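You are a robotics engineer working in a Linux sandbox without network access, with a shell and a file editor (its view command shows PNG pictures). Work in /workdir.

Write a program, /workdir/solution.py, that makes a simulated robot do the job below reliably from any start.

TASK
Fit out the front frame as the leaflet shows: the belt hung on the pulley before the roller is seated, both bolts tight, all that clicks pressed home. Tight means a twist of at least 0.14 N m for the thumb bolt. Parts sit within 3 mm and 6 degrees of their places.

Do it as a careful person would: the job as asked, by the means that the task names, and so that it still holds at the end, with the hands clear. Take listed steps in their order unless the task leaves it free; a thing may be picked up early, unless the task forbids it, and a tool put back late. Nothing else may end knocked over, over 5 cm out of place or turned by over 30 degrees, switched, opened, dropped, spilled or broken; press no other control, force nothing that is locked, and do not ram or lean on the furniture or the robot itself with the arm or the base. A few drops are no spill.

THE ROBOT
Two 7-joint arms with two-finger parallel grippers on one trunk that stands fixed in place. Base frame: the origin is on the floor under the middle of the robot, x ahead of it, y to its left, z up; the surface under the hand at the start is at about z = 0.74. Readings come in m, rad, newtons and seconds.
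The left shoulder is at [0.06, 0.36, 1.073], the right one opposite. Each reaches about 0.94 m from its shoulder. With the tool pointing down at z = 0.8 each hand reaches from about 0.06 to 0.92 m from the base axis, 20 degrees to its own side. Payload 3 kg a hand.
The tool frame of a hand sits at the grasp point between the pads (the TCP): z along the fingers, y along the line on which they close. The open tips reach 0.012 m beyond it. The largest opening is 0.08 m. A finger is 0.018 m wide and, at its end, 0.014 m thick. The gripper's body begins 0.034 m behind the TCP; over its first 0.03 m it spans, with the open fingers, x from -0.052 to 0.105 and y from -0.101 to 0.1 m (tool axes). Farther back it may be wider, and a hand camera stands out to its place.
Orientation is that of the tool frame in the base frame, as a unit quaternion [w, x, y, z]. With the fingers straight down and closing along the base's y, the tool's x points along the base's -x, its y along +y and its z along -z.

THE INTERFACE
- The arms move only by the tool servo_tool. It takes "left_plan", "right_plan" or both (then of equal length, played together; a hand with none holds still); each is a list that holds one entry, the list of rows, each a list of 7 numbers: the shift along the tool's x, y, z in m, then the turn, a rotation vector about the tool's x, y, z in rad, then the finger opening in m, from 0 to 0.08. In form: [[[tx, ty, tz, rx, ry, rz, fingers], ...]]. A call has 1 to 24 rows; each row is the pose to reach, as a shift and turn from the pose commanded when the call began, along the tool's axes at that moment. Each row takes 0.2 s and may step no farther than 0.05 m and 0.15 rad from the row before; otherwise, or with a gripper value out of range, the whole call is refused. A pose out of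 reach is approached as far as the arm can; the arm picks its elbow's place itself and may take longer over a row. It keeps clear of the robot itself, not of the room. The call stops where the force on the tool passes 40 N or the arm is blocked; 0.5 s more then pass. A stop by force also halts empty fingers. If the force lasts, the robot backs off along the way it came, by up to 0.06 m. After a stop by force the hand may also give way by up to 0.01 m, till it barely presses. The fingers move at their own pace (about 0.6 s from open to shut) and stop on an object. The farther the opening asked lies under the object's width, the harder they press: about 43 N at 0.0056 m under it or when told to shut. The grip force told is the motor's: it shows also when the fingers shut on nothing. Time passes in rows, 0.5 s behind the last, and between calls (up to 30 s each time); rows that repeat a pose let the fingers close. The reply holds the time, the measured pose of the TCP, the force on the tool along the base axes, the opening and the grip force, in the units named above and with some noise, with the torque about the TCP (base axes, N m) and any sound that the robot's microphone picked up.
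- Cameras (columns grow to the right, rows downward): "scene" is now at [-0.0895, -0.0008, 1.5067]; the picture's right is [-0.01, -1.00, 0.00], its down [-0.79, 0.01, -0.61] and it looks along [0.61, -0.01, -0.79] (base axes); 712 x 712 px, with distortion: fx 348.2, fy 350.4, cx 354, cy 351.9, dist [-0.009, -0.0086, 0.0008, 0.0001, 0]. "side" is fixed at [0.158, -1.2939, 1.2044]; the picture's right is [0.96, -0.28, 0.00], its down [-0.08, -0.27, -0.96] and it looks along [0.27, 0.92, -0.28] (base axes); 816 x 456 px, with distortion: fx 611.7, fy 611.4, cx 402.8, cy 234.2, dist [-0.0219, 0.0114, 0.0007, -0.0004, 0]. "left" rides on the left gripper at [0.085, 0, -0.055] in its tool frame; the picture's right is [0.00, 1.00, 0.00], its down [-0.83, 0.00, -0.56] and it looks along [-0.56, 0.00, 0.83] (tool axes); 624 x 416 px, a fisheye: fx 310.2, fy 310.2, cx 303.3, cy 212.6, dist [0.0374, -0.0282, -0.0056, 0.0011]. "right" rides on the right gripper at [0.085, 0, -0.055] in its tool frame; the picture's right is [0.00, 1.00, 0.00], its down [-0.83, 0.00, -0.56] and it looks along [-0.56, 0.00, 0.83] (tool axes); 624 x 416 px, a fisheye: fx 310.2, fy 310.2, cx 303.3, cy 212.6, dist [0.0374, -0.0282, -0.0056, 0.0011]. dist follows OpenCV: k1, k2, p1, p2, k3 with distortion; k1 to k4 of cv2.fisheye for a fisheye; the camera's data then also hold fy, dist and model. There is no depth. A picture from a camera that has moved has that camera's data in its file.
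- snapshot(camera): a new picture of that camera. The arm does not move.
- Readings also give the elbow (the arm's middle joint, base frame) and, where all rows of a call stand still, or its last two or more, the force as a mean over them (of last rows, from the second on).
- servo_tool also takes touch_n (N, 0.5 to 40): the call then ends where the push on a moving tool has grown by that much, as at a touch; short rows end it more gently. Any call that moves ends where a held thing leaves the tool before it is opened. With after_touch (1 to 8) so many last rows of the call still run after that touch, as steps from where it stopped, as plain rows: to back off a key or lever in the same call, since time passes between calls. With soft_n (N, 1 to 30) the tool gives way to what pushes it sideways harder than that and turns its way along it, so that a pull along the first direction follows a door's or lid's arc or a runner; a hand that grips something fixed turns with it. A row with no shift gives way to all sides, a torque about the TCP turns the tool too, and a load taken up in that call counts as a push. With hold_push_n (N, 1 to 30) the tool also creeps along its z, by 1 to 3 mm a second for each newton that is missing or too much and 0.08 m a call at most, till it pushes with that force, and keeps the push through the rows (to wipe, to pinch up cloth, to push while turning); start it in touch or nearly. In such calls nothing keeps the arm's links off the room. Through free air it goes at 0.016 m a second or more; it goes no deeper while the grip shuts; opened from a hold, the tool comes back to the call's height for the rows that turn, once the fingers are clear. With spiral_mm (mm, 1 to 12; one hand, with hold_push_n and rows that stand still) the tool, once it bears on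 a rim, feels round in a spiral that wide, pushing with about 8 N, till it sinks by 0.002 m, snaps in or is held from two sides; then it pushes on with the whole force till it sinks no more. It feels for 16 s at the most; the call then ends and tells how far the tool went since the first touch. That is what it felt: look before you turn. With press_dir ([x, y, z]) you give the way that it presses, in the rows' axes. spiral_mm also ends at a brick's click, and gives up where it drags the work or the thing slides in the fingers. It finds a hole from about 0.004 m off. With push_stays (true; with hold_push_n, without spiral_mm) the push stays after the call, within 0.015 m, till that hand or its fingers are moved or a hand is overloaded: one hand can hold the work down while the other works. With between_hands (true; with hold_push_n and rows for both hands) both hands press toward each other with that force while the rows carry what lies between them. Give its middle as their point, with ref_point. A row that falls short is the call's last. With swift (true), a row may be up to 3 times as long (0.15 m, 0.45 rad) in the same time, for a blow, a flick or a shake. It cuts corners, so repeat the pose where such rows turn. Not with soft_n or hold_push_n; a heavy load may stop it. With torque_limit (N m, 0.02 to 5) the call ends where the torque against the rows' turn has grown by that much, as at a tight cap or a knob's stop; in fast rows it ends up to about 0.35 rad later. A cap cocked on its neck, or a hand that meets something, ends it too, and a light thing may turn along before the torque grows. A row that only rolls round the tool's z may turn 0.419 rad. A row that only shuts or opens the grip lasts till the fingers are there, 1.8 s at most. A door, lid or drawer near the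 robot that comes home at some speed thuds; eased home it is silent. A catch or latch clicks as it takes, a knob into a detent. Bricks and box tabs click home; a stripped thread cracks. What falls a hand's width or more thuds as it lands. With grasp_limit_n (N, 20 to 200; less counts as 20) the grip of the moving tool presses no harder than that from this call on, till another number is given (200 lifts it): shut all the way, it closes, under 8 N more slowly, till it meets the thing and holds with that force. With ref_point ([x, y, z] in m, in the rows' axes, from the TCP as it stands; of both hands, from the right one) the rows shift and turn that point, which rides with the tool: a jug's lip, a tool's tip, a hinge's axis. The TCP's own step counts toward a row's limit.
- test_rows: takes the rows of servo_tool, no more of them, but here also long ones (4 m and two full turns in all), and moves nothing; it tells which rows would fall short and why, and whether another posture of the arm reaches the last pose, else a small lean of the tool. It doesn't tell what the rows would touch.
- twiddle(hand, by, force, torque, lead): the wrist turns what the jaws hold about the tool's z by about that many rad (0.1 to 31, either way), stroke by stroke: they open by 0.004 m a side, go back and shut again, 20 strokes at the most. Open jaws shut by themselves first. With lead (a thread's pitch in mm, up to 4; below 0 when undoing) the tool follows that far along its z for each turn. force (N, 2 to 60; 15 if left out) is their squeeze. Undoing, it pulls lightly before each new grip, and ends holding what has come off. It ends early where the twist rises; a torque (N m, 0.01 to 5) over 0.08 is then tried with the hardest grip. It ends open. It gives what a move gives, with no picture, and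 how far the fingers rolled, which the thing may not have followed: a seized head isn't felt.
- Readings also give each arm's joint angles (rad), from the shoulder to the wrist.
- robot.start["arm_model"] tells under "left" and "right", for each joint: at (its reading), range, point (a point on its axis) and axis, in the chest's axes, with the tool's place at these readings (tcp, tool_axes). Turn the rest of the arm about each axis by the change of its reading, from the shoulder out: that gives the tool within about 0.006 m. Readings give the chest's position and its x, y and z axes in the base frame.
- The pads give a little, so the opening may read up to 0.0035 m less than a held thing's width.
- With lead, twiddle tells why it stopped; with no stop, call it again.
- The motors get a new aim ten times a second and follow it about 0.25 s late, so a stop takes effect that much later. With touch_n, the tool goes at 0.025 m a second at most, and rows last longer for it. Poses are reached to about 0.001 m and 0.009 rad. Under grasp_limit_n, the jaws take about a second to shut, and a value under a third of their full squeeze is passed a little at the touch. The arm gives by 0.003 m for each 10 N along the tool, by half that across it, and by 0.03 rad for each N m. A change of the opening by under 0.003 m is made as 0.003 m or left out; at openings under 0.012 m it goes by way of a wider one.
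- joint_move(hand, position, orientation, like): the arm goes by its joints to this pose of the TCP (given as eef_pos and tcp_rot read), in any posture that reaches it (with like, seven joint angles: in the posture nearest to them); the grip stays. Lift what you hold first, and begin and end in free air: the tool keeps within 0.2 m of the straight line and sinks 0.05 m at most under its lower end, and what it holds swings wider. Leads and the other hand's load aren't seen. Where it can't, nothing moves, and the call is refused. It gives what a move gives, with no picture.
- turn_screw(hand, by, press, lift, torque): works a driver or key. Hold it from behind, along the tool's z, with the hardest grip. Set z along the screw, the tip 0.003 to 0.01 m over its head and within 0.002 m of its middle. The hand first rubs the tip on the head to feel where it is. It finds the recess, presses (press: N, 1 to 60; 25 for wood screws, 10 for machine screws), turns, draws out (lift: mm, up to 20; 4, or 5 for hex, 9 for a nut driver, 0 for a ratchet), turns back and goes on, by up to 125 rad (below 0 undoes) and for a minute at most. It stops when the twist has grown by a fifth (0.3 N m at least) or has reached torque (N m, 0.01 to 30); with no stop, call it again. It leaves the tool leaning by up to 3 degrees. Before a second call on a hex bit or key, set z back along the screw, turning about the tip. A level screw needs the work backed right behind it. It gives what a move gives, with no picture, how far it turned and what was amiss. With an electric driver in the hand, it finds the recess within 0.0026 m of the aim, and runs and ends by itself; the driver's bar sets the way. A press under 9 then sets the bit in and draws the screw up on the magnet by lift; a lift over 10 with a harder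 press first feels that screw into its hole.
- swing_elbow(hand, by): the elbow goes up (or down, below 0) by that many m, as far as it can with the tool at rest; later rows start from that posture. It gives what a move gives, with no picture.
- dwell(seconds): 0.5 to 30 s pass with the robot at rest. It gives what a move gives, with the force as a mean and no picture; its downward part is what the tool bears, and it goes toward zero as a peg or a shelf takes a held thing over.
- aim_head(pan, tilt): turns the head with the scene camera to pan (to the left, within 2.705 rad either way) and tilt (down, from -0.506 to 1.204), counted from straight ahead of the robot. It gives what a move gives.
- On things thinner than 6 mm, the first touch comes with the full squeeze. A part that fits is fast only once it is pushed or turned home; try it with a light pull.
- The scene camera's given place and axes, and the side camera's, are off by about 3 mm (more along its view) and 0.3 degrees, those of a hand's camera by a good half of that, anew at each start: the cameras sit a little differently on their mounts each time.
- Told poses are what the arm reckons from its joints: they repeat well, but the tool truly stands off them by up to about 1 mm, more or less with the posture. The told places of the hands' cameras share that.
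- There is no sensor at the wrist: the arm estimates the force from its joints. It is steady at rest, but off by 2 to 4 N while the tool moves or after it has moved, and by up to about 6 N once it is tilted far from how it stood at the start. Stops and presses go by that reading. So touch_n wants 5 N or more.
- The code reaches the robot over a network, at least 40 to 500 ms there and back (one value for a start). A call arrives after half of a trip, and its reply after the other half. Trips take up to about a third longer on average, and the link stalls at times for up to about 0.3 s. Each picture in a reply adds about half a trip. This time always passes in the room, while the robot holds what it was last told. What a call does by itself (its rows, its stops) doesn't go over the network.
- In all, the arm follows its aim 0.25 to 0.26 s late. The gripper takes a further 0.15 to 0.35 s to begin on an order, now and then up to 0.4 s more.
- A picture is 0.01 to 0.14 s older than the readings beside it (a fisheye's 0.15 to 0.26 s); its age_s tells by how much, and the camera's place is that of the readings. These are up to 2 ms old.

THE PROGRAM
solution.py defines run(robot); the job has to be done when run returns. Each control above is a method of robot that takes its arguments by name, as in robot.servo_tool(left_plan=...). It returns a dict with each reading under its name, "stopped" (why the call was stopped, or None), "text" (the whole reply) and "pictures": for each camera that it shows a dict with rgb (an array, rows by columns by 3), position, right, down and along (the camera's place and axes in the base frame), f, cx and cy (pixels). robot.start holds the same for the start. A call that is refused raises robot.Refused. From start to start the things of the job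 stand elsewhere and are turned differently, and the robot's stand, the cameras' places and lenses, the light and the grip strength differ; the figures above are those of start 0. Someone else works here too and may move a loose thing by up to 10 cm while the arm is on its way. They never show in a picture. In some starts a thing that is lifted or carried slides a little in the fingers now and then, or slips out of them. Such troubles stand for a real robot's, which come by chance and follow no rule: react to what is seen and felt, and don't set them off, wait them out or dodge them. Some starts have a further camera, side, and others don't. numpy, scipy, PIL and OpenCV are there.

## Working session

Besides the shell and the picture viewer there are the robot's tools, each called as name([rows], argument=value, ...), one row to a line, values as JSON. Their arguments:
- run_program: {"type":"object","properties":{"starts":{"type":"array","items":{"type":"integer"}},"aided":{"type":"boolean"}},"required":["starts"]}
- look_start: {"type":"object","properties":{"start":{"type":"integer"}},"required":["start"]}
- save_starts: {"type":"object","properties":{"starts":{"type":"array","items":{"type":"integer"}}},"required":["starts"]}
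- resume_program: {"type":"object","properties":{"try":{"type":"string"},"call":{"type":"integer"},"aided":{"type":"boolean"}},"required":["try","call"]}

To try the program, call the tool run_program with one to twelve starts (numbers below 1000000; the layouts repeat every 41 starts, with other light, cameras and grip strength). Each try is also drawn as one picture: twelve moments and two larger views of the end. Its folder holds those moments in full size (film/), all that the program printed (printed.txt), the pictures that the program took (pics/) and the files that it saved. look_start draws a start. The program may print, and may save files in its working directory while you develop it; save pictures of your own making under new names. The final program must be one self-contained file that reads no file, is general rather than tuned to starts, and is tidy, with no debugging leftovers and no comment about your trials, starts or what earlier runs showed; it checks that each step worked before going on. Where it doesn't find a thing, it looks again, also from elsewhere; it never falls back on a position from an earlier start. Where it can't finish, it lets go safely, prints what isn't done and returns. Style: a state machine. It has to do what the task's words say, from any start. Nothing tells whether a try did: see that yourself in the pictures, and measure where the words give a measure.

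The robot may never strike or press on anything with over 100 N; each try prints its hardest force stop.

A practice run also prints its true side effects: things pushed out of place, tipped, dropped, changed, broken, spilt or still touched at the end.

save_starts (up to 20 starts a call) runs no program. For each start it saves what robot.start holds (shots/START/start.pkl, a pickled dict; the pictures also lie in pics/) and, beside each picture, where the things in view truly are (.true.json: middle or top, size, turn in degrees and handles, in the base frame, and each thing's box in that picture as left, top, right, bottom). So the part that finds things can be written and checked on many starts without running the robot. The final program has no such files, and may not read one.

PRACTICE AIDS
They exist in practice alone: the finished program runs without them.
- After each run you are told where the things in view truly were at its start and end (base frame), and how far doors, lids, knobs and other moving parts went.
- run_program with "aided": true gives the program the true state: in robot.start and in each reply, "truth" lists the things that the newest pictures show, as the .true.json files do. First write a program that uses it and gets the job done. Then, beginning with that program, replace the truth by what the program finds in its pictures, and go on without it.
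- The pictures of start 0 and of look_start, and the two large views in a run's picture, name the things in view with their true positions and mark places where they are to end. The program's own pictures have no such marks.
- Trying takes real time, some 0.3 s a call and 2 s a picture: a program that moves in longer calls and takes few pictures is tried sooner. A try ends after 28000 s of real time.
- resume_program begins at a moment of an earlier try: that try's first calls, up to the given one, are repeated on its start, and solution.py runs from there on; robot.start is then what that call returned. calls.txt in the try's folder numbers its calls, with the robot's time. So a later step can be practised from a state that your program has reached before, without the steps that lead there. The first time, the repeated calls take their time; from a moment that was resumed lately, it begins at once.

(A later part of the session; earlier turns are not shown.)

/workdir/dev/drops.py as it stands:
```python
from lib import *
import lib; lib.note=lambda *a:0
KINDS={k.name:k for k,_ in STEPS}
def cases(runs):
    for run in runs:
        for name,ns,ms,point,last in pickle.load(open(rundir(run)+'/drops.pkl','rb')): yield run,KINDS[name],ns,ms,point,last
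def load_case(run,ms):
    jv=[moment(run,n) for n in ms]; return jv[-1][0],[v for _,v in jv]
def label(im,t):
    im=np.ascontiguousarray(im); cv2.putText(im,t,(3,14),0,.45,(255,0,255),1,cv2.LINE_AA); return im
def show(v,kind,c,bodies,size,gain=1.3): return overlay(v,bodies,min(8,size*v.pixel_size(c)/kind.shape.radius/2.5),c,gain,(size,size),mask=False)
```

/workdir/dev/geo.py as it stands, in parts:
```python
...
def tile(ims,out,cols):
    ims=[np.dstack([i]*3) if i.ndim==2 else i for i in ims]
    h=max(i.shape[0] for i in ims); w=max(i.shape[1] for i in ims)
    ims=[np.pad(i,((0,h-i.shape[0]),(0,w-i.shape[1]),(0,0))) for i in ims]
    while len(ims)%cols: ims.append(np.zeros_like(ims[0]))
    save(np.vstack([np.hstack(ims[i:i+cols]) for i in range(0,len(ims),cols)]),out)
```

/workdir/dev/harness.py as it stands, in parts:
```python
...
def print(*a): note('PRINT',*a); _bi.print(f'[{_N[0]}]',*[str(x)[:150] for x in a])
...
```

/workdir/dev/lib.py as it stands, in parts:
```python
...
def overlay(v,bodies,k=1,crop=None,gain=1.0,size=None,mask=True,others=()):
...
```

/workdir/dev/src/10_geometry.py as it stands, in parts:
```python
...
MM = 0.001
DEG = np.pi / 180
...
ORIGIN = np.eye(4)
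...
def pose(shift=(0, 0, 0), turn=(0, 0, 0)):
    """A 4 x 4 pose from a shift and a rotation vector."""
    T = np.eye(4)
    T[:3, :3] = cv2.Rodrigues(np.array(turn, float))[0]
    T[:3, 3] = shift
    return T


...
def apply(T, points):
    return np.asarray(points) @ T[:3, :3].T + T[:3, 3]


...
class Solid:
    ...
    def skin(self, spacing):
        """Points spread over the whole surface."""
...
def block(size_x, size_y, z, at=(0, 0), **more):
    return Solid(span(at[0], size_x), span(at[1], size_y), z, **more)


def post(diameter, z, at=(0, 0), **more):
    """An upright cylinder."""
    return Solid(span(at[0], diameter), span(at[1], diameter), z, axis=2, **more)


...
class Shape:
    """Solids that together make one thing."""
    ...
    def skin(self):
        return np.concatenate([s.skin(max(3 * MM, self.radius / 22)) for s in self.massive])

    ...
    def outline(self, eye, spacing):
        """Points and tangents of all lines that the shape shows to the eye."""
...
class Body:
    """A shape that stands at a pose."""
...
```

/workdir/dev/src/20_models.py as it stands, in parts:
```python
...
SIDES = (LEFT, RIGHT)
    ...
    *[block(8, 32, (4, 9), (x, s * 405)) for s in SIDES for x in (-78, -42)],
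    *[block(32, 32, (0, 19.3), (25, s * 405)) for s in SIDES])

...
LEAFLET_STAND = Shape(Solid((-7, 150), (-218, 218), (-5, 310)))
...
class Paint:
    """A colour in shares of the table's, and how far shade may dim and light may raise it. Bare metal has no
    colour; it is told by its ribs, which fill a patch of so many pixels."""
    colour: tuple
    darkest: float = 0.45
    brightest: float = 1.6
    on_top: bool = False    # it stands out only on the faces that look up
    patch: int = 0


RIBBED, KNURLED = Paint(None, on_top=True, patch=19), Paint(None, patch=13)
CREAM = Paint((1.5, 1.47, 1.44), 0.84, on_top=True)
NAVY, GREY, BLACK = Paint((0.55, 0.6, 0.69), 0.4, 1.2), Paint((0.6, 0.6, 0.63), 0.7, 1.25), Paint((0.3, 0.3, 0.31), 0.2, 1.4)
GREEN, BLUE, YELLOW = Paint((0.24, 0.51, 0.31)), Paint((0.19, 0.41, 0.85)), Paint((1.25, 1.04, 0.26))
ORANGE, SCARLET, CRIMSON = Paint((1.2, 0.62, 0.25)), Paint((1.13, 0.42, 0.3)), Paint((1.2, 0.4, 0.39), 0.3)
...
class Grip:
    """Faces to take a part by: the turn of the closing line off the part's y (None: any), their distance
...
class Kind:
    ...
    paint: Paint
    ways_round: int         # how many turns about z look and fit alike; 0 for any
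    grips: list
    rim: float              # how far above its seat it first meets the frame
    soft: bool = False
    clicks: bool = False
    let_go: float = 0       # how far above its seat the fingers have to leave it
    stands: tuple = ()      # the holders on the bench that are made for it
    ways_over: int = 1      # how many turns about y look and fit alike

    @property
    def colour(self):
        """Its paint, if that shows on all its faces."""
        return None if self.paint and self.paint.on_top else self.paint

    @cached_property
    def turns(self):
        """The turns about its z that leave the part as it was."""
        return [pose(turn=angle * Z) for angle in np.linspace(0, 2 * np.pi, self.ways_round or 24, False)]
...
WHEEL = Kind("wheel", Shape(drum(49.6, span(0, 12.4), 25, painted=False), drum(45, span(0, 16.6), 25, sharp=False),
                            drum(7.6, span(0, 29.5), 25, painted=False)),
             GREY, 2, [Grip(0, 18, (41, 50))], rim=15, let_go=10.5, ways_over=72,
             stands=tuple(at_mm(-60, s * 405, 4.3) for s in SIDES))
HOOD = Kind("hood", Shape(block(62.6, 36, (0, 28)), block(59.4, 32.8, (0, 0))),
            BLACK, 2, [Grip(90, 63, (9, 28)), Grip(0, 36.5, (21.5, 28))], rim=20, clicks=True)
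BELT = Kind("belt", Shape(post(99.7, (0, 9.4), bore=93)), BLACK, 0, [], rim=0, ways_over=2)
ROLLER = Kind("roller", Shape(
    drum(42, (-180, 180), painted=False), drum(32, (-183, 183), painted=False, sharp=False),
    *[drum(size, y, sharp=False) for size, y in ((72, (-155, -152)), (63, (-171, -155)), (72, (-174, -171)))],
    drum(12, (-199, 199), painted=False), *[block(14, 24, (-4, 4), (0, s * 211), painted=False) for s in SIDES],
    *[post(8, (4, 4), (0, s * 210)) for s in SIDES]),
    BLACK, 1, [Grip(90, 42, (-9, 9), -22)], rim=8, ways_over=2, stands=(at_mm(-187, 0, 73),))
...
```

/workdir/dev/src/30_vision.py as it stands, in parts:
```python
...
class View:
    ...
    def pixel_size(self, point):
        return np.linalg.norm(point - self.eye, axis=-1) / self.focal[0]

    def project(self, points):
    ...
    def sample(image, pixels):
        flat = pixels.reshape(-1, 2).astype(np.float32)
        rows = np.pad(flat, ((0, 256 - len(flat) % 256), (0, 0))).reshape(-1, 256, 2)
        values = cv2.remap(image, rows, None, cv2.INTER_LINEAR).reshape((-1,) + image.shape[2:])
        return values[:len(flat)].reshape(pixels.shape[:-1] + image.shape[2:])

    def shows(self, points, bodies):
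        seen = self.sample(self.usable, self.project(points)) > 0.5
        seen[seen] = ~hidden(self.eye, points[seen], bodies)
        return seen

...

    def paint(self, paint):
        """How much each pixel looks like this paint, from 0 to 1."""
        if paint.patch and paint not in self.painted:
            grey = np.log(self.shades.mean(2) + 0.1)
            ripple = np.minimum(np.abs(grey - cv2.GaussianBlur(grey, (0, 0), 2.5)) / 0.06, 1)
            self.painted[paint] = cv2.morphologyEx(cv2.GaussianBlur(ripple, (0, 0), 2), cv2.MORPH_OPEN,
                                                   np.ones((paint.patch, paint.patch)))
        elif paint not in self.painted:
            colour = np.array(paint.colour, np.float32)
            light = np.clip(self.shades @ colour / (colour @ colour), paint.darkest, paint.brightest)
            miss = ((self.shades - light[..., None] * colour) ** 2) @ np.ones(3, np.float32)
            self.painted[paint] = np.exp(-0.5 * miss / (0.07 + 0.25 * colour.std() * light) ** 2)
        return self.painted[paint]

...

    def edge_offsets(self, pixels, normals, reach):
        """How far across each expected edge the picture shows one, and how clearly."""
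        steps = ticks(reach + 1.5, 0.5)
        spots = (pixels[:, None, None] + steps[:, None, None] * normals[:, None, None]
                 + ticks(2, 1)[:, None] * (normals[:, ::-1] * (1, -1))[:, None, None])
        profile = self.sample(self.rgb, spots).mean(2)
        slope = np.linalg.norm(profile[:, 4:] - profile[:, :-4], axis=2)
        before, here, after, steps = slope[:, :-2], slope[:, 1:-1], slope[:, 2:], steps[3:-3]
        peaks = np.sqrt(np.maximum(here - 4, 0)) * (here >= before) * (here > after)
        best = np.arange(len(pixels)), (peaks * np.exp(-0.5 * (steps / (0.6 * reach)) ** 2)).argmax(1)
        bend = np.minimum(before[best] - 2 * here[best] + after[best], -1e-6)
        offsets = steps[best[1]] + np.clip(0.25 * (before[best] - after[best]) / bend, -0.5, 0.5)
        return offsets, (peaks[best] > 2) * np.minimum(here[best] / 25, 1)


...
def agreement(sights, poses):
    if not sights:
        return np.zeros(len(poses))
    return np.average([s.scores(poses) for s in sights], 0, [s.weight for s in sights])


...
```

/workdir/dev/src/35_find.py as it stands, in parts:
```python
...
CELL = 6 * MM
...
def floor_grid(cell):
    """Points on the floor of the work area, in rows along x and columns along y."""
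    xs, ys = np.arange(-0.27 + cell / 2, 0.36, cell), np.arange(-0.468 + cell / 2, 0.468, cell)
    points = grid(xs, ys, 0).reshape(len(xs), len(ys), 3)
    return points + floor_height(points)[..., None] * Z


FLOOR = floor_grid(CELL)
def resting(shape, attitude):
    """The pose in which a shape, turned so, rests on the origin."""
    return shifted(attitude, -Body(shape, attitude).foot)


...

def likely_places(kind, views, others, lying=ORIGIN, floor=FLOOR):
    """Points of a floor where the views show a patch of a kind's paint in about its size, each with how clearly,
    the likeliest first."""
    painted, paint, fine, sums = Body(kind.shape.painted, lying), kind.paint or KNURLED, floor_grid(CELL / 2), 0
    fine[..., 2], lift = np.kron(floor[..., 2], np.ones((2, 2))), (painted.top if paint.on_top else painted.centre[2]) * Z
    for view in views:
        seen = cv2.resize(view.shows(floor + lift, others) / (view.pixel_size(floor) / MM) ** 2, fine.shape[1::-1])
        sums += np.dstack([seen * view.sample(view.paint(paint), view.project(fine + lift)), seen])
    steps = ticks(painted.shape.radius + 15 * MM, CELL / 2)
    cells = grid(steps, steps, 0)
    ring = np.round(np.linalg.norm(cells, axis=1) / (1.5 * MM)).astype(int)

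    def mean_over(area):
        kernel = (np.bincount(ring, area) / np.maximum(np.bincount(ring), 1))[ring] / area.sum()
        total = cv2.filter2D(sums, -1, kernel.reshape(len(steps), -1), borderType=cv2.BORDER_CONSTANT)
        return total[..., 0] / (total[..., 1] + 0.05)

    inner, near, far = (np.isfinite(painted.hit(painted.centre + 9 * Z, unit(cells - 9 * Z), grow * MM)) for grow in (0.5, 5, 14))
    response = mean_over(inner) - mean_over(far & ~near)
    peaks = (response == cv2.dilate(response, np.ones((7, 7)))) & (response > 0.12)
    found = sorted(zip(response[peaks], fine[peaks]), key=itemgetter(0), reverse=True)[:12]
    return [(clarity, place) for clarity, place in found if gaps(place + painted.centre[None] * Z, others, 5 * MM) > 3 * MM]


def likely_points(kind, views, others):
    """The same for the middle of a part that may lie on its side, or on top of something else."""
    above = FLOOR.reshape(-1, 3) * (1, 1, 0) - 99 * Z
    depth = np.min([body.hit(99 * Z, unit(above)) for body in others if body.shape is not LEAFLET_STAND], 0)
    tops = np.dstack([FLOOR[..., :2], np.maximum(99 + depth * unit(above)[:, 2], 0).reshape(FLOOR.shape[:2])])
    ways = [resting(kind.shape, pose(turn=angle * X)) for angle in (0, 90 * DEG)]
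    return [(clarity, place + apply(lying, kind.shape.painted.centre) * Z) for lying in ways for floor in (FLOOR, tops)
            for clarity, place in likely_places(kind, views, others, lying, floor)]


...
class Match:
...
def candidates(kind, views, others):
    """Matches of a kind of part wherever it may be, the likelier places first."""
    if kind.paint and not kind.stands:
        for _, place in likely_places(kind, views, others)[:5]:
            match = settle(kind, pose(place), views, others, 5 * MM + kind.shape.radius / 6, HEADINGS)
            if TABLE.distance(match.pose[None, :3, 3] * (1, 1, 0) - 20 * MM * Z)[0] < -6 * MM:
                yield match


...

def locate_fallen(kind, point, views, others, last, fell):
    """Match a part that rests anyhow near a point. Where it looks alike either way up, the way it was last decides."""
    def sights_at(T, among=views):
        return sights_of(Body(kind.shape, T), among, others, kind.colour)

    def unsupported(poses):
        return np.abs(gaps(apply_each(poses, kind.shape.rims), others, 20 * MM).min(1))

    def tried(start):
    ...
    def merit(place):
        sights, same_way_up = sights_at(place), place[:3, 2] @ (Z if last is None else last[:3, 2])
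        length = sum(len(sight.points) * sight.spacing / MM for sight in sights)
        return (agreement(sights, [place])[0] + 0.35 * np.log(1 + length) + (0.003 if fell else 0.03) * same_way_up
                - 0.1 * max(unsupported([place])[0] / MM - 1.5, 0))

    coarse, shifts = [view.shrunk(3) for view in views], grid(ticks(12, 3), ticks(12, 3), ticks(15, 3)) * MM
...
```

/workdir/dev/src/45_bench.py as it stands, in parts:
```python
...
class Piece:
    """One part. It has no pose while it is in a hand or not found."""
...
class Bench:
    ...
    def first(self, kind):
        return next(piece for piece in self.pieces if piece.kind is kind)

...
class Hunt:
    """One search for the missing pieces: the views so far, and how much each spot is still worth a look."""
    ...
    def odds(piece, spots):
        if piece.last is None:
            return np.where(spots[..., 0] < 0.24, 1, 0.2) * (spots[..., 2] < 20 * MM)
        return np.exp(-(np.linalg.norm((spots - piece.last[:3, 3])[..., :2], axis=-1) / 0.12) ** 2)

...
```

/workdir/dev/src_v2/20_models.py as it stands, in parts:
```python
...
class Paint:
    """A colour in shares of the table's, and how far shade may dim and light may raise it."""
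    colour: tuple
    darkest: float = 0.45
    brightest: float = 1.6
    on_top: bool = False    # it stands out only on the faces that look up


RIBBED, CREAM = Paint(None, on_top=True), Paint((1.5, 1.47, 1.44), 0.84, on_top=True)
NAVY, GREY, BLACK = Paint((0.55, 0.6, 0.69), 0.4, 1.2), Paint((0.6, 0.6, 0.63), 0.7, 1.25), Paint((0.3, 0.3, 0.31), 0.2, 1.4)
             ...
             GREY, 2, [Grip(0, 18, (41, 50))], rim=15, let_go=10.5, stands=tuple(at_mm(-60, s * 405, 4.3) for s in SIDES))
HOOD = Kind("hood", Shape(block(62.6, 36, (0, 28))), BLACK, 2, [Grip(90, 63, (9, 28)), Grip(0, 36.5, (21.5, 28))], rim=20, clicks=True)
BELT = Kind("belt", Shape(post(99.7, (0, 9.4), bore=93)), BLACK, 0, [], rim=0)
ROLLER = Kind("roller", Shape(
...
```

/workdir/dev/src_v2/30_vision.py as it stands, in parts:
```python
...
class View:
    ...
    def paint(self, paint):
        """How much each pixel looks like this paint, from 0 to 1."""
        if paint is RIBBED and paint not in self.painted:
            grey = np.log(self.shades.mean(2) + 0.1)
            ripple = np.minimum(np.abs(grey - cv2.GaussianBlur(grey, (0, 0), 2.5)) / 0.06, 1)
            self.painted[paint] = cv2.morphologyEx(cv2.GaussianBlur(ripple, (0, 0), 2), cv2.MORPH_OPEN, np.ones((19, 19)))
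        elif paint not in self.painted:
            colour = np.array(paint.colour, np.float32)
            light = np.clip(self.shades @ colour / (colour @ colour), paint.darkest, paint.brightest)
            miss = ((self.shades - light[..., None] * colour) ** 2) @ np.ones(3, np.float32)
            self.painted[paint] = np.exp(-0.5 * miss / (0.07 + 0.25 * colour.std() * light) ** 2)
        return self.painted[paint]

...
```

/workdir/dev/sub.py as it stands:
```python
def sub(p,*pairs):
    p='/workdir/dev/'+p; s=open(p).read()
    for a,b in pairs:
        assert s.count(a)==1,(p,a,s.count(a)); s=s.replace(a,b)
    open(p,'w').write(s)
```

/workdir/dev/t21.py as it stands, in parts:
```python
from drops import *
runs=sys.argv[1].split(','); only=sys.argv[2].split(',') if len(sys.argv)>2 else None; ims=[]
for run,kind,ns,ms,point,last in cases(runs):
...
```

```bash
cd /workdir/dev; export OMP_NUM_THREADS=1; python - <<'EOF'
from sub import sub
sub('src/20_models.py',
('''    """A colour in shares of the table's, and how far shade may dim and light may raise it. Bare metal has no
    colour; it is told by its ribs, which fill a patch of so many pixels."""
''','''    """A colour in shares of the table's, and how far shade may dim and light may raise it."""
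'''),
('''    patch: int = 0
''',''),
('RIBBED, KNURLED = Paint(None, on_top=True, patch=19), Paint(None, patch=13)\nCREAM = Paint((1.5, 1.47, 1.44), 0.84, on_top=True)',
'RIBBED, CREAM = Paint(None, on_top=True), Paint((1.5, 1.47, 1.44), 0.84, on_top=True)'),
('''Shape(block(62.6, 36, (0, 28)), block(59.4, 32.8, (0, 0))),
            BLACK, 2, [Grip(90, 63, (9, 28)), Grip(0, 36.5, (21.5, 28))], rim=20, clicks=True)''','''Shape(block(62.6, 36, (0, 28))), BLACK, 2, [Grip(90, 63, (9, 28)), Grip(0, 36.5, (21.5, 28))],
            rim=20, clicks=True, mouth=block(52, 27, (-0.5, -0.5)))'''),
('''    ways_over: int = 1      # how many turns about y look and fit alike
''','''    ways_over: int = 1      # how many turns about y look and fit alike
    mouth: Solid = None     # where it is hollow and looks pitch dark
'''))
sub('src/30_vision.py',
('if paint.patch and paint not in self.painted:','if paint is RIBBED and paint not in self.painted:'),
('''cv2.MORPH_OPEN,
                                                   np.ones((paint.patch, paint.patch)))''','cv2.MORPH_OPEN, np.ones((19, 19)))'),
('''    def edge_offsets(self''','''    def strange(self, bodies):
        """How clear an edge there is near each pixel that none of the bodies accounts for."""
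        free = self.usable.copy()
        for body in bodies:
            points = apply(body.pose, body.shape.outline(apply(body.back, self.eye), 2 * MM)[0])
            free[tuple(self.project(points[self.shows(points, [])]).astype(int).T[::-1])] = 0
        return cv2.dilate((self.grain ** 2).sum(2) * cv2.erode(free, np.ones((11, 11))), np.ones((9, 9)))

    def edge_offsets(self'''))
sub('src/35_find.py',
('''def likely_places(kind, views, others, lying=ORIGIN, floor=FLOOR):
    """Points of a floor where the views show a patch of a kind's paint in about its size, each with how clearly,
    the likeliest first."""
    painted, paint, fine, sums = Body(kind.shape.painted, lying), kind.paint or KNURLED, floor_grid(CELL / 2), 0
    fine[..., 2], lift = np.kron(floor[..., 2], np.ones((2, 2))), (painted.top if paint.on_top else painted.centre[2]) * Z
    for view in views:
        seen = cv2.resize(view.shows(floor + lift, others) / (view.pixel_size(floor) / MM) ** 2, fine.shape[1::-1])
        sums += np.dstack([seen * view.sample(view.paint(paint), view.project(fine + lift)), seen])
''','''def likely_places(painted, paint, floor, views, others):
    """Points of a floor where the views show a patch of a paint, or else of strange edges, in about the size of
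    a body. Each comes with how clear the patch is, the clearest first."""
    fine, lift, sums = floor_grid(CELL / 2), (painted.top if paint and paint.on_top else painted.centre[2]) * Z, 0
    fine[..., 2] = np.kron(floor[..., 2], np.ones((2, 2)))
    for view in views:
        image = view.paint(paint) if paint else view.strange(others)
        seen = cv2.resize(view.shows(floor + lift, others) / (view.pixel_size(floor) / MM) ** 2, fine.shape[1::-1])
        sums += np.dstack([seen * view.sample(image, view.project(fine + lift)), seen])
'''),
('''    ways = [resting(kind.shape, pose(turn=angle * X)) for angle in (0, 90 * DEG)]
    return [(clarity, place + apply(lying, kind.shape.painted.centre) * Z) for lying in ways for floor in (FLOOR, tops)
            for clarity, place in likely_places(kind, views, others, lying, floor)]
''','''    standing, lying = (Body(kind.shape.painted, resting(kind.shape, pose(turn=angle * X))) for angle in (0, 90 * DEG))
    ways = [(0.6, lying, None, FLOOR), (1, standing, kind.paint, FLOOR), (1, lying, kind.paint, FLOOR), (0.6, lying, kind.paint, tops)]
    return [(trust * clarity, place + body.centre * Z) for trust, body, paint, floor in ways
            for clarity, place in likely_places(body, paint, floor, views, others)]
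'''),
('likely_places(kind, views, others)[:5]','likely_places(Body(kind.shape.painted, ORIGIN), kind.paint, FLOOR, views, others)[:5]'),
('''among, others, kind.colour)''','''among, others, None if kind is WHEEL else kind.colour)'''),
('''        return (agreement(sights, [place])[0] + 0.35 * np.log(1 + length) + (0.003 if fell else 0.03) * same_way_up
                - 0.1 * max(unsupported([place])[0] / MM - 1.5, 0))
''','''        return (agreement(sights, [place])[0] + 0.35 * np.log(1 + length) + (0.003 if fell else 0.03) * same_way_up
                + 0.15 * hollowness(kind, place, views, others) - 0.1 * max(unsupported([place])[0] / MM - 1.5, 0))
'''),
('''def locate_fallen(''','''def hollowness(kind, place, views, others):
    """Whether the views show the dark inside of a part where its mouth would be, from -1 to 1."""
    if not kind.mouth:
        return 0
    points, bodies = apply(place, kind.mouth.skin(3 * MM)), [*others, Body(kind.shape, place)]
    shades = np.concatenate([view.sample(view.shades, view.project(points[view.shows(points, bodies)])) for view in views])
    return np.clip((0.07 - np.percentile(shades.mean(1), 25)) / 0.04, -1, 1) if len(shades) > len(points) / 2 else 0


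def locate_fallen('''))
EOF
cat > t23.py <<'EOF'
from drops import *
for run,kind,ns,ms,point,last in cases(sys.argv[1].split(',')):
    job,views=load_case(run,ns); t=time.time(); L=likely_points(kind,views,job.bench.bodies()); t=time.time()-t
    p=Piece(kind,last=last); L=sorted([(s*(.5+.5*Hunt.odds(p,q)),q) for s,q in L],key=itemgetter(0),reverse=True); U=[]
    for s,q in L:
        if all(np.linalg.norm(q-o)>.02 for _,o in U): U.append((s,q))
    print(run[4:],ms[0],kind.name,(point/MM).round(),len(views),'%.0fs'%t,' | '.join(('*%.2f %s'%(s,((q-point)/MM).round().astype(int)) if np.linalg.norm(q-point)<.022 else '%.2f %s'%(s,(q/MM).round().astype(int))) for s,q in U[:4]))
EOF
python t23.py 019_start3 > /tmp/a.txt & python t23.py 019_start18; wait; cat /tmp/a.txt;  python t21.py 019_start3,019_start18 hood,wheel,404
```

```text
start18 62 power module [-117.  344.   18.] 2 0s *0.33 [ 1  3 -2] | 0.27 [-88 299  55] | 0.24 [-118  380   55] | 0.21 [-115  344   55]
start18 87 capacitor [-111.  421.   14.] 2 0s *0.26 [ 2 -5  4] | 0.16 [200 251  18] | 0.12 [-260  440   12] | 0.11 [-262  377   12]
start18 115 motor pad [ 129. -232.   15.] 2 0s *0.76 [-2  3  0] | 0.19 [ 128 -127   15] | 0.16 [185 -73  15] | 0.16 [-205 -163   15]
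start18 151 sensor [ -85. -268.   21.] 3 0s *0.47 [0 0 0] | 0.29 [ -31 -346   21] | 0.21 [-106 -280    8] | 0.13 [  89 -458    8]
start18 179 breaker [-58. 128.  12.] 3 0s *0.37 [0 0 0] | 0.17 [ 179 -458    8] | 0.16 [-220 -163    8] | 0.13 [-262  -88    8]
start18 206 cord grommet [-259.  323.    9.] 2 0s *0.47 [ 2 -1  5] | 0.17 [-268  257   14] | 0.16 [-268  422   14] | 0.14 [-266  185   14]
start18 234 switch [-133.  278.   14.] 3 0s *0.66 [0 0 0] | 0.17 [131 143  14] | 0.16 [278 167  14] | 0.16 [ 35 308  28]
start18 262 wheel [-34. 370.  18.] 2 0s 0.38 [-19 389  15] | 0.26 [-25 467  25] | 0.26 [-242  332   15] | 0.24 [ 71 254  15]
start18 291 wheel [-38. 375.  18.] 2 0s 0.28 [  -1 -367   15] | 0.26 [  35 -238   15] | 0.24 [  83 -253   15] | 0.23 [-160 -145   15]
start18 317 hood [-136. -307.   16.] 2 0s 0.27 [-266 -211   18] | 0.21 [  -4 -193   52] | *0.17 [14 12 -2] | 0.16 [  98 -187   14]
start18 345 hood [-23. 289.  12.] 2 0s *0.59 [1 6 2] | 0.27 [-136 -268   18] | 0.20 [ 62 173  48] | 0.18 [104 368  18]
start18 371 belt [-117. -394.    7.] 2 0s *0.61 [ 2 -1 -2] | 0.18 [-244 -142   50] | 0.18 [-242 -166   50] | 0.18 [  47 -178   39]
start18 418 thumb bolt [ -46. -319.   12.] 3 1s *0.35 [ 6 12  0] | 0.34 [-184 -169   34] | 0.30 [-112 -403   34] | 0.27 [-242 -166   34]
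start18 445 thumb bolt [-10. 398.  14.] 2 0s 0.41 [104 371  34] | *0.35 [-3 11 -2] | 0.31 [161 461  34] | 0.28 [104 362  12]
start18 471 bumper [179. 215.   7.] 2 0s *0.78 [-1  0  3] | 0.54 [113 143  14] | 0.48 [ 32 230  10] | 0.39 [ 74 185  48]
start18 495 cushion [-15. 289.  33.] 2 0s *0.44 [-4  1  8] | 0.23 [  8 305  13] | 0.18 [-97 395  13] | 0.18 [-133  275   33]
start18 521 bumper [ 125. -266.   13.] 2 0s *0.89 [ 2  3 -3] | 0.45 [ 116 -202   14] | 0.32 [-266 -220   10] | 0.32 [-266 -274   10]
start18 547 cushion [ -54. -265.    4.] 2 0s *0.77 [-4  0  3] | 0.20 [ -25 -349   13] | 0.17 [-232 -142   13] | 0.17 [ 173 -262   13]
start3 45 power module [-214.  381.   14.] 2 0s *0.44 [ 8 -5  2] | 0.28 [-184  398   55] | 0.23 [-181  329   55] | 0.16 [-178  374   55]
start3 72 capacitor [-96. 358.  10.] 2 0s *0.66 [ 7 -2  8] | 0.19 [-268  248   18] | 0.18 [179 284  18] | 0.18 [-268  269   12]
start3 99 motor pad [  33. -103.   50.] 2 0s *0.68 [-2  2 -1] | 0.23 [ 131 -127   15] | 0.15 [ 212 -452   15] | 0.13 [ -55 -448   15]
start3 125 motor pad [103. 415.   7.] 2 0s *0.67 [-2  1  2] | 0.15 [-238  320   15] | 0.14 [-238  281   15] | 0.13 [335 233  15]
start3 156 sensor [-175. -172.   21.] 3 0s *0.36 [0 0 0] | 0.25 [  50 -325   21] | 0.15 [-145  173   21] | 0.15 [-223 -274   21]
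start3 188 breaker [ -10. -130.   12.] 3 0s *0.33 [0 0 0] | 0.25 [-214 -160    8] | 0.18 [-266 -166    8] | 0.17 [  59 -304    8]
start3 242 wheel [-172.  397.   24.] 2 0s *0.38 [  3   7 -10] | 0.29 [-58 365  25] | 0.27 [ 23 254  15] | 0.26 [-268  350   25]
start3 269 wheel [-171.  394.   25.] 2 0s 0.37 [ -19 -403   15] | 0.31 [ 14 -73  49] | 0.30 [ -28 -184   15] | 0.25 [  14 -142   49]
start3 294 hood [ -19. -288.   12.] 2 0s *0.33 [-1 -1  2] | 0.23 [-260 -241   18] | 0.22 [-268 -343   14] | 0.22 [-266 -367   14]
start3 320 hood [-81. 263.  18.] 2 0s *0.42 [ 1 15 -4] | *0.23 [10 -3  0] | 0.23 [ 68 179  48] | 0.23 [-268  251   14]
start3 345 belt [-156. -365.    2.] 2 0s *0.86 [4 3 3] | 0.29 [  53 -121   39] | 0.22 [  50 -181   39] | 0.21 [  50 -157   39]
start3 378 thumb bolt [  98. -178.  104.] 3 1s 0.30 [ 179 -205   12] | 0.27 [-190 -172   34] | 0.27 [-202 -466   34] | 0.27 [-214 -157   12]
start3 404 thumb bolt [197. 380.  14.] 2 0s 0.30 [200 170  12] | 0.30 [-211  170   34] | 0.29 [ 17 395  34] | 0.29 [-70 386  34]
start3 430 bumper [128. 208.  16.] 2 0s *0.77 [-1  6 -6] | 0.41 [113 140  14] | 0.31 [ 53 191  48] | 0.30 [41 38 44]
start3 466 bumper [128. 215.  17.] 2 0s 0.94 [ 122 -292   10] | 0.29 [-266 -391   10] | 0.28 [-266 -160   10] | 0.28 [  38 -229   14]
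start3 496 cushion [-11. 263.   9.] 2 0s 0.78 [  74 -286    7] | 0.18 [ 293 -466   13] | 0.17 [-154 -466   13] | 0.16 [ -55 -400   13]
start3 242 wheel [-174.  396.   23.] foot 0.3 tilt 43 score 1.48 share 1.00 3s ('err', [-1.0, 0.0, 1.0], 'true tilt', 48)
start3 269 wheel [-173.  396.   22.] foot 0.2 tilt 44 score 1.63 share 0.78 4s ('err', [-0.0, 0.0, 0.0], 'true tilt', 48)
start3 294 hood [ -22. -292.   14.] foot -0.5 tilt 0 score 1.67 share 1.00 9s ('err', [-0.0, 0.0, -0.0], 'true tilt', 0)
start3 320 hood [-81. 266.  14.] foot -0.2 tilt 179 score 1.39 share 1.00 10s ('err', [1.0, -0.0, 0.0], 'true tilt', 180)
start3 404 thumb bolt [200. 383.  10.] foot -1.9 tilt 89 score 0.70 share 1.00 3s ('err', [6.0, 1.0, -3.0], 'true tilt', 90)
start18 262 wheel [-37. 372.  15.] foot -0.4 tilt 72 score 1.23 share 1.00 4s ('err', [0.0, -0.0, -0.0], 'true tilt', 102)
start18 291 wheel [-37. 372.  15.] foot -0.2 tilt 72 score 1.67 share 0.82 4s ('err', [0.0, -0.0, -0.0], 'true tilt', 102)
start18 317 hood [-136. -306.   14.] foot -0.4 tilt 0 score 1.79 share 1.00 8s ('err', [0.0, 0.0, -0.0], 'true tilt', 0)
start18 345 hood [-24. 292.  14.] foot -0.1 tilt 0 score 1.46 share 1.00 9s ('err', [-0.0, -0.0, -0.0], 'true tilt', 0)
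```

```bash
cd /workdir/dev; export OMP_NUM_THREADS=1; cat > t24.py <<'EOF'
from drops import *
ims=[]
for run,kind,ns,ms,point,last in cases(sys.argv[1].split(',')):
    if str(ms[0]) not in sys.argv[2].split(','): continue
    job,views=load_case(run,ns); v=views[0]
    S=v.strange(job.bench.bodies()); a=overlay(v,[],1,mask=False); b=(np.dstack([S,S,v.paint(kind.paint) if kind.paint else S])*255).astype(np.uint8).copy()
    cv2.circle(b,tuple(v.project(point).astype(int).tolist()),30,(255,0,0),1); ims+=[cv2.resize(x,None,fx=.7,fy=.7,interpolation=cv2.INTER_AREA) for x in (a,b[::-1,::-1])]
tile(ims,'/tmp/o.png',4)
EOF
python t24.py 019_start3,019_start18 404,445,262,317,378,418
```

```text
(no output)
```

View /tmp/o.png

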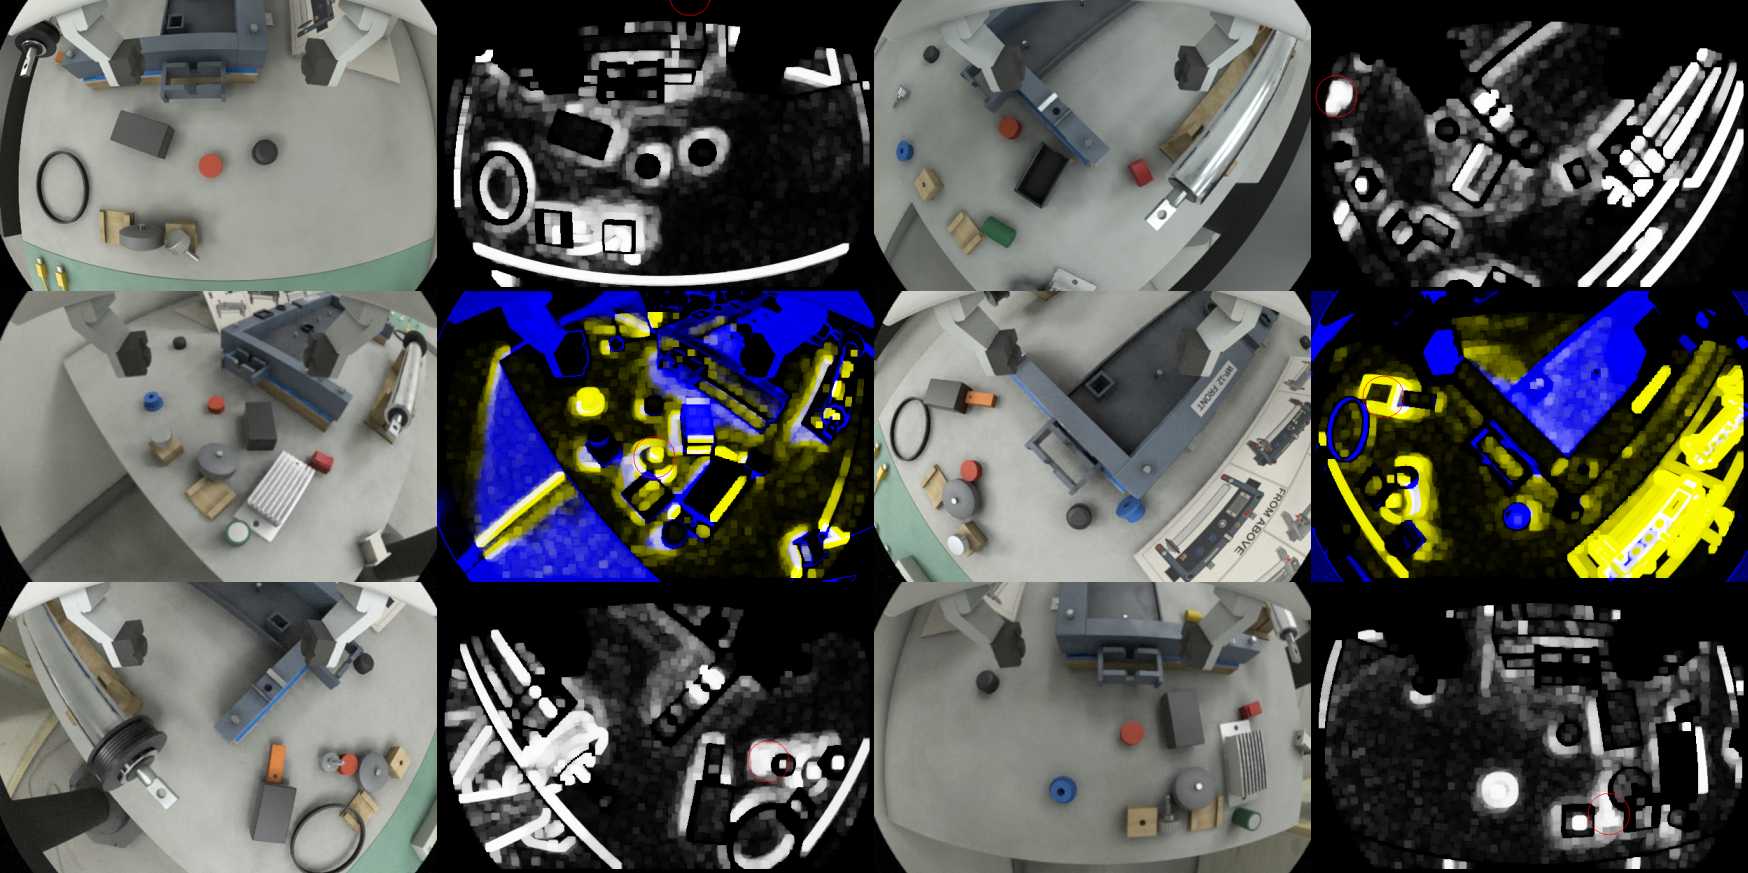

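```bash
cd /workdir/dev; export OMP_NUM_THREADS=1; python - <<'EOF'
from sub import sub
sub('src/20_models.py',
('''*[block(32, 32, (0, 19.3), (25, s * 405)) for s in SIDES])''','''*[block(32, 32, (0, 19.3), (25, s * 405)) for s in SIDES], *[post(7, (19.3, 19.3), (25, s * 405)) for s in SIDES])'''),
('''NAVY, GREY, BLACK = Paint((0.55, 0.6, 0.69), 0.4, 1.2), Paint((0.6, 0.6, 0.63), 0.7, 1.25), Paint((0.3, 0.3, 0.31), 0.2, 1.4)
''','''NAVY, GREY = Paint((0.55, 0.6, 0.69), 0.4, 1.2), Paint((0.6, 0.6, 0.63), 0.7, 1.25)
BLACK, GLOSSY_BLACK = Paint((0.3, 0.3, 0.31), 0.2, 1.4), Paint((0.3, 0.3, 0.31), 0.1, 1.7)
'''),('Shape(block(62.6, 36, (0, 28))), BLACK','Shape(block(62.6, 36, (0, 28))), GLOSSY_BLACK'))
sub('src/30_vision.py',
('''            grey = np.log(self.shades.mean(2) + 0.1)
            ripple = np.minimum(np.abs(grey - cv2.GaussianBlur(grey, (0, 0), 2.5)) / 0.06, 1)
            self.painted[paint] = cv2.morphologyEx(cv2.GaussianBlur(ripple, (0, 0), 2), cv2.MORPH_OPEN, np.ones((19, 19)))
''','''            ribs = cv2.GaussianBlur(np.minimum(self.ripple(2.5) / 0.06, 1), (0, 0), 2)
            self.painted[paint] = cv2.morphologyEx(ribs, cv2.MORPH_OPEN, np.ones((19, 19)))
'''),
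('''    def paint(self, paint):''','''    def ripple(self, reach):
        """How much each pixel's brightness differs from that around it."""
        grey = np.log(self.shades.mean(2) + 0.1)
        return np.abs(grey - cv2.GaussianBlur(grey, (0, 0), reach))

    def paint(self, paint):'''),
('''        return cv2.dilate((self.grain ** 2).sum(2) * cv2.erode(free, np.ones((11, 11))), np.ones((9, 9)))''',
'''        edges = np.clip(self.ripple(1.5) / 0.02 - 0.6, 0, 1)
        return cv2.dilate(edges * cv2.erode(free, np.ones((11, 11))), np.ones((9, 9)))'''))
sub('src/35_find.py',('if body.shape is not LEAFLET_STAND], 0)','if body.shape not in (LEAFLET_STAND, ROLLER.shape)], 0)'),
('''    ways = [(0.6, lying, None, FLOOR), (1, standing, kind.paint, FLOOR), (1, lying, kind.paint, FLOOR), (0.6, lying, kind.paint, tops)]
''','''    ways = [(0.6, lying, None, FLOOR), (0.5, lying, None, tops)]
    if kind.paint:
        ways += [(1, standing, kind.paint, FLOOR), (1, lying, kind.paint, FLOOR), (0.7, lying, kind.paint, tops)]
'''))
EOF
python t24.py 019_start3,019_start18 404,445,262,317,378,418; python t23.py 019_start3,019_start18 | grep -E "wheel|bolt|hood"
cat > t22.py <<'EOF'
from drops import *
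run,kind,ns,ms,point,last=[c for c in cases(['019_start3']) if c[3][0]==404][0]
job,views=load_case(run,ms); oth=job.bench.bodies(); rng=np.random.default_rng(0); ims=[]
for k in range(6):
    m=locate_fallen(kind,point+rng.uniform(-5,5,3)*MM,views,oth,last,True); b=Body(kind.shape,m.pose); print(b.centre/MM,m.score)
    if k<2: ims+=[show(v,kind,b.centre,[b],250) for v in views]
tile(ims,'/tmp/o2.png',6)
EOF
python t22.py
```

```text
start3 242 wheel [-172.  397.   24.] 2 0s *0.38 [  3   7 -10] | 0.29 [-58 365  25] | 0.27 [ 23 254  15] | 0.26 [-268  350   25]
start3 269 wheel [-171.  394.   25.] 2 0s 0.37 [ -19 -403   15] | 0.31 [ 14 -73  49] | 0.30 [ -28 -184   15] | 0.25 [  14 -142   49]
start3 294 hood [ -19. -288.   12.] 2 0s *0.33 [ 8 -4  2] | *0.27 [-19   8   6] | 0.24 [ -10 -403   18] | 0.22 [-260 -241   18]
start3 320 hood [-81. 263.  18.] 2 0s *0.46 [-2 15 -4] | 0.23 [-268  251   14] | 0.17 [-268  449   18] | 0.16 [-268  338   18]
start3 378 thumb bolt [  98. -178.  104.] 3 0s 0.21 [ 179 -199   12] | 0.19 [-214 -157   12] | 0.17 [ 338 -460   12] | 0.16 [ 113 -178   82]
start3 404 thumb bolt [197. 380.  14.] 2 0s 0.24 [-79 245  40] | 0.23 [197 170  12] | 0.22 [-85 278  41] | 0.19 [-220  167   12]
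start18 262 wheel [-34. 370.  18.] 2 0s 0.38 [-19 389  15] | 0.26 [-25 467  25] | 0.26 [-242  332   15] | 0.25 [113 371  15]
start18 291 wheel [-38. 375.  18.] 2 0s 0.28 [  -1 -367   15] | 0.26 [  35 -238   15] | 0.24 [  83 -253   15] | 0.23 [-160 -145   15]
start18 317 hood [-136. -307.   16.] 2 0s 0.34 [ -19 -190   14] | 0.27 [-266 -211   18] | *0.24 [ 5  9 -2] | 0.19 [  -4 -355   18]
start18 345 hood [-23. 289.  12.] 2 0s *0.57 [1 6 2] | 0.27 [-136 -268   18] | 0.23 [-25 317  18] | 0.20 [101 368  18]
start18 418 thumb bolt [ -46. -319.   12.] 3 0s *0.25 [6 9 0] | 0.18 [-205 -160   12] | 0.17 [ 338 -460   12] | 0.17 [-163 -127   12]
start18 445 thumb bolt [-10. 398.  14.] 2 0s *0.27 [-3 17 -2] | *0.21 [  6 -13  -2] | 0.18 [131 140  12] | 0.17 [-46 107  12]
[194.14 382.29  12.49] 1.10395813139159
[194.14 382.29  12.49] 1.1023288864987542
[193.87 382.18  12.23] 1.1107376654083427
[199.79 381.67  10.86] 0.7304454743005518
[194.14 382.29  12.49] 1.1035172414013519
[194.14 382.29  12.49] 1.103260324213044
```

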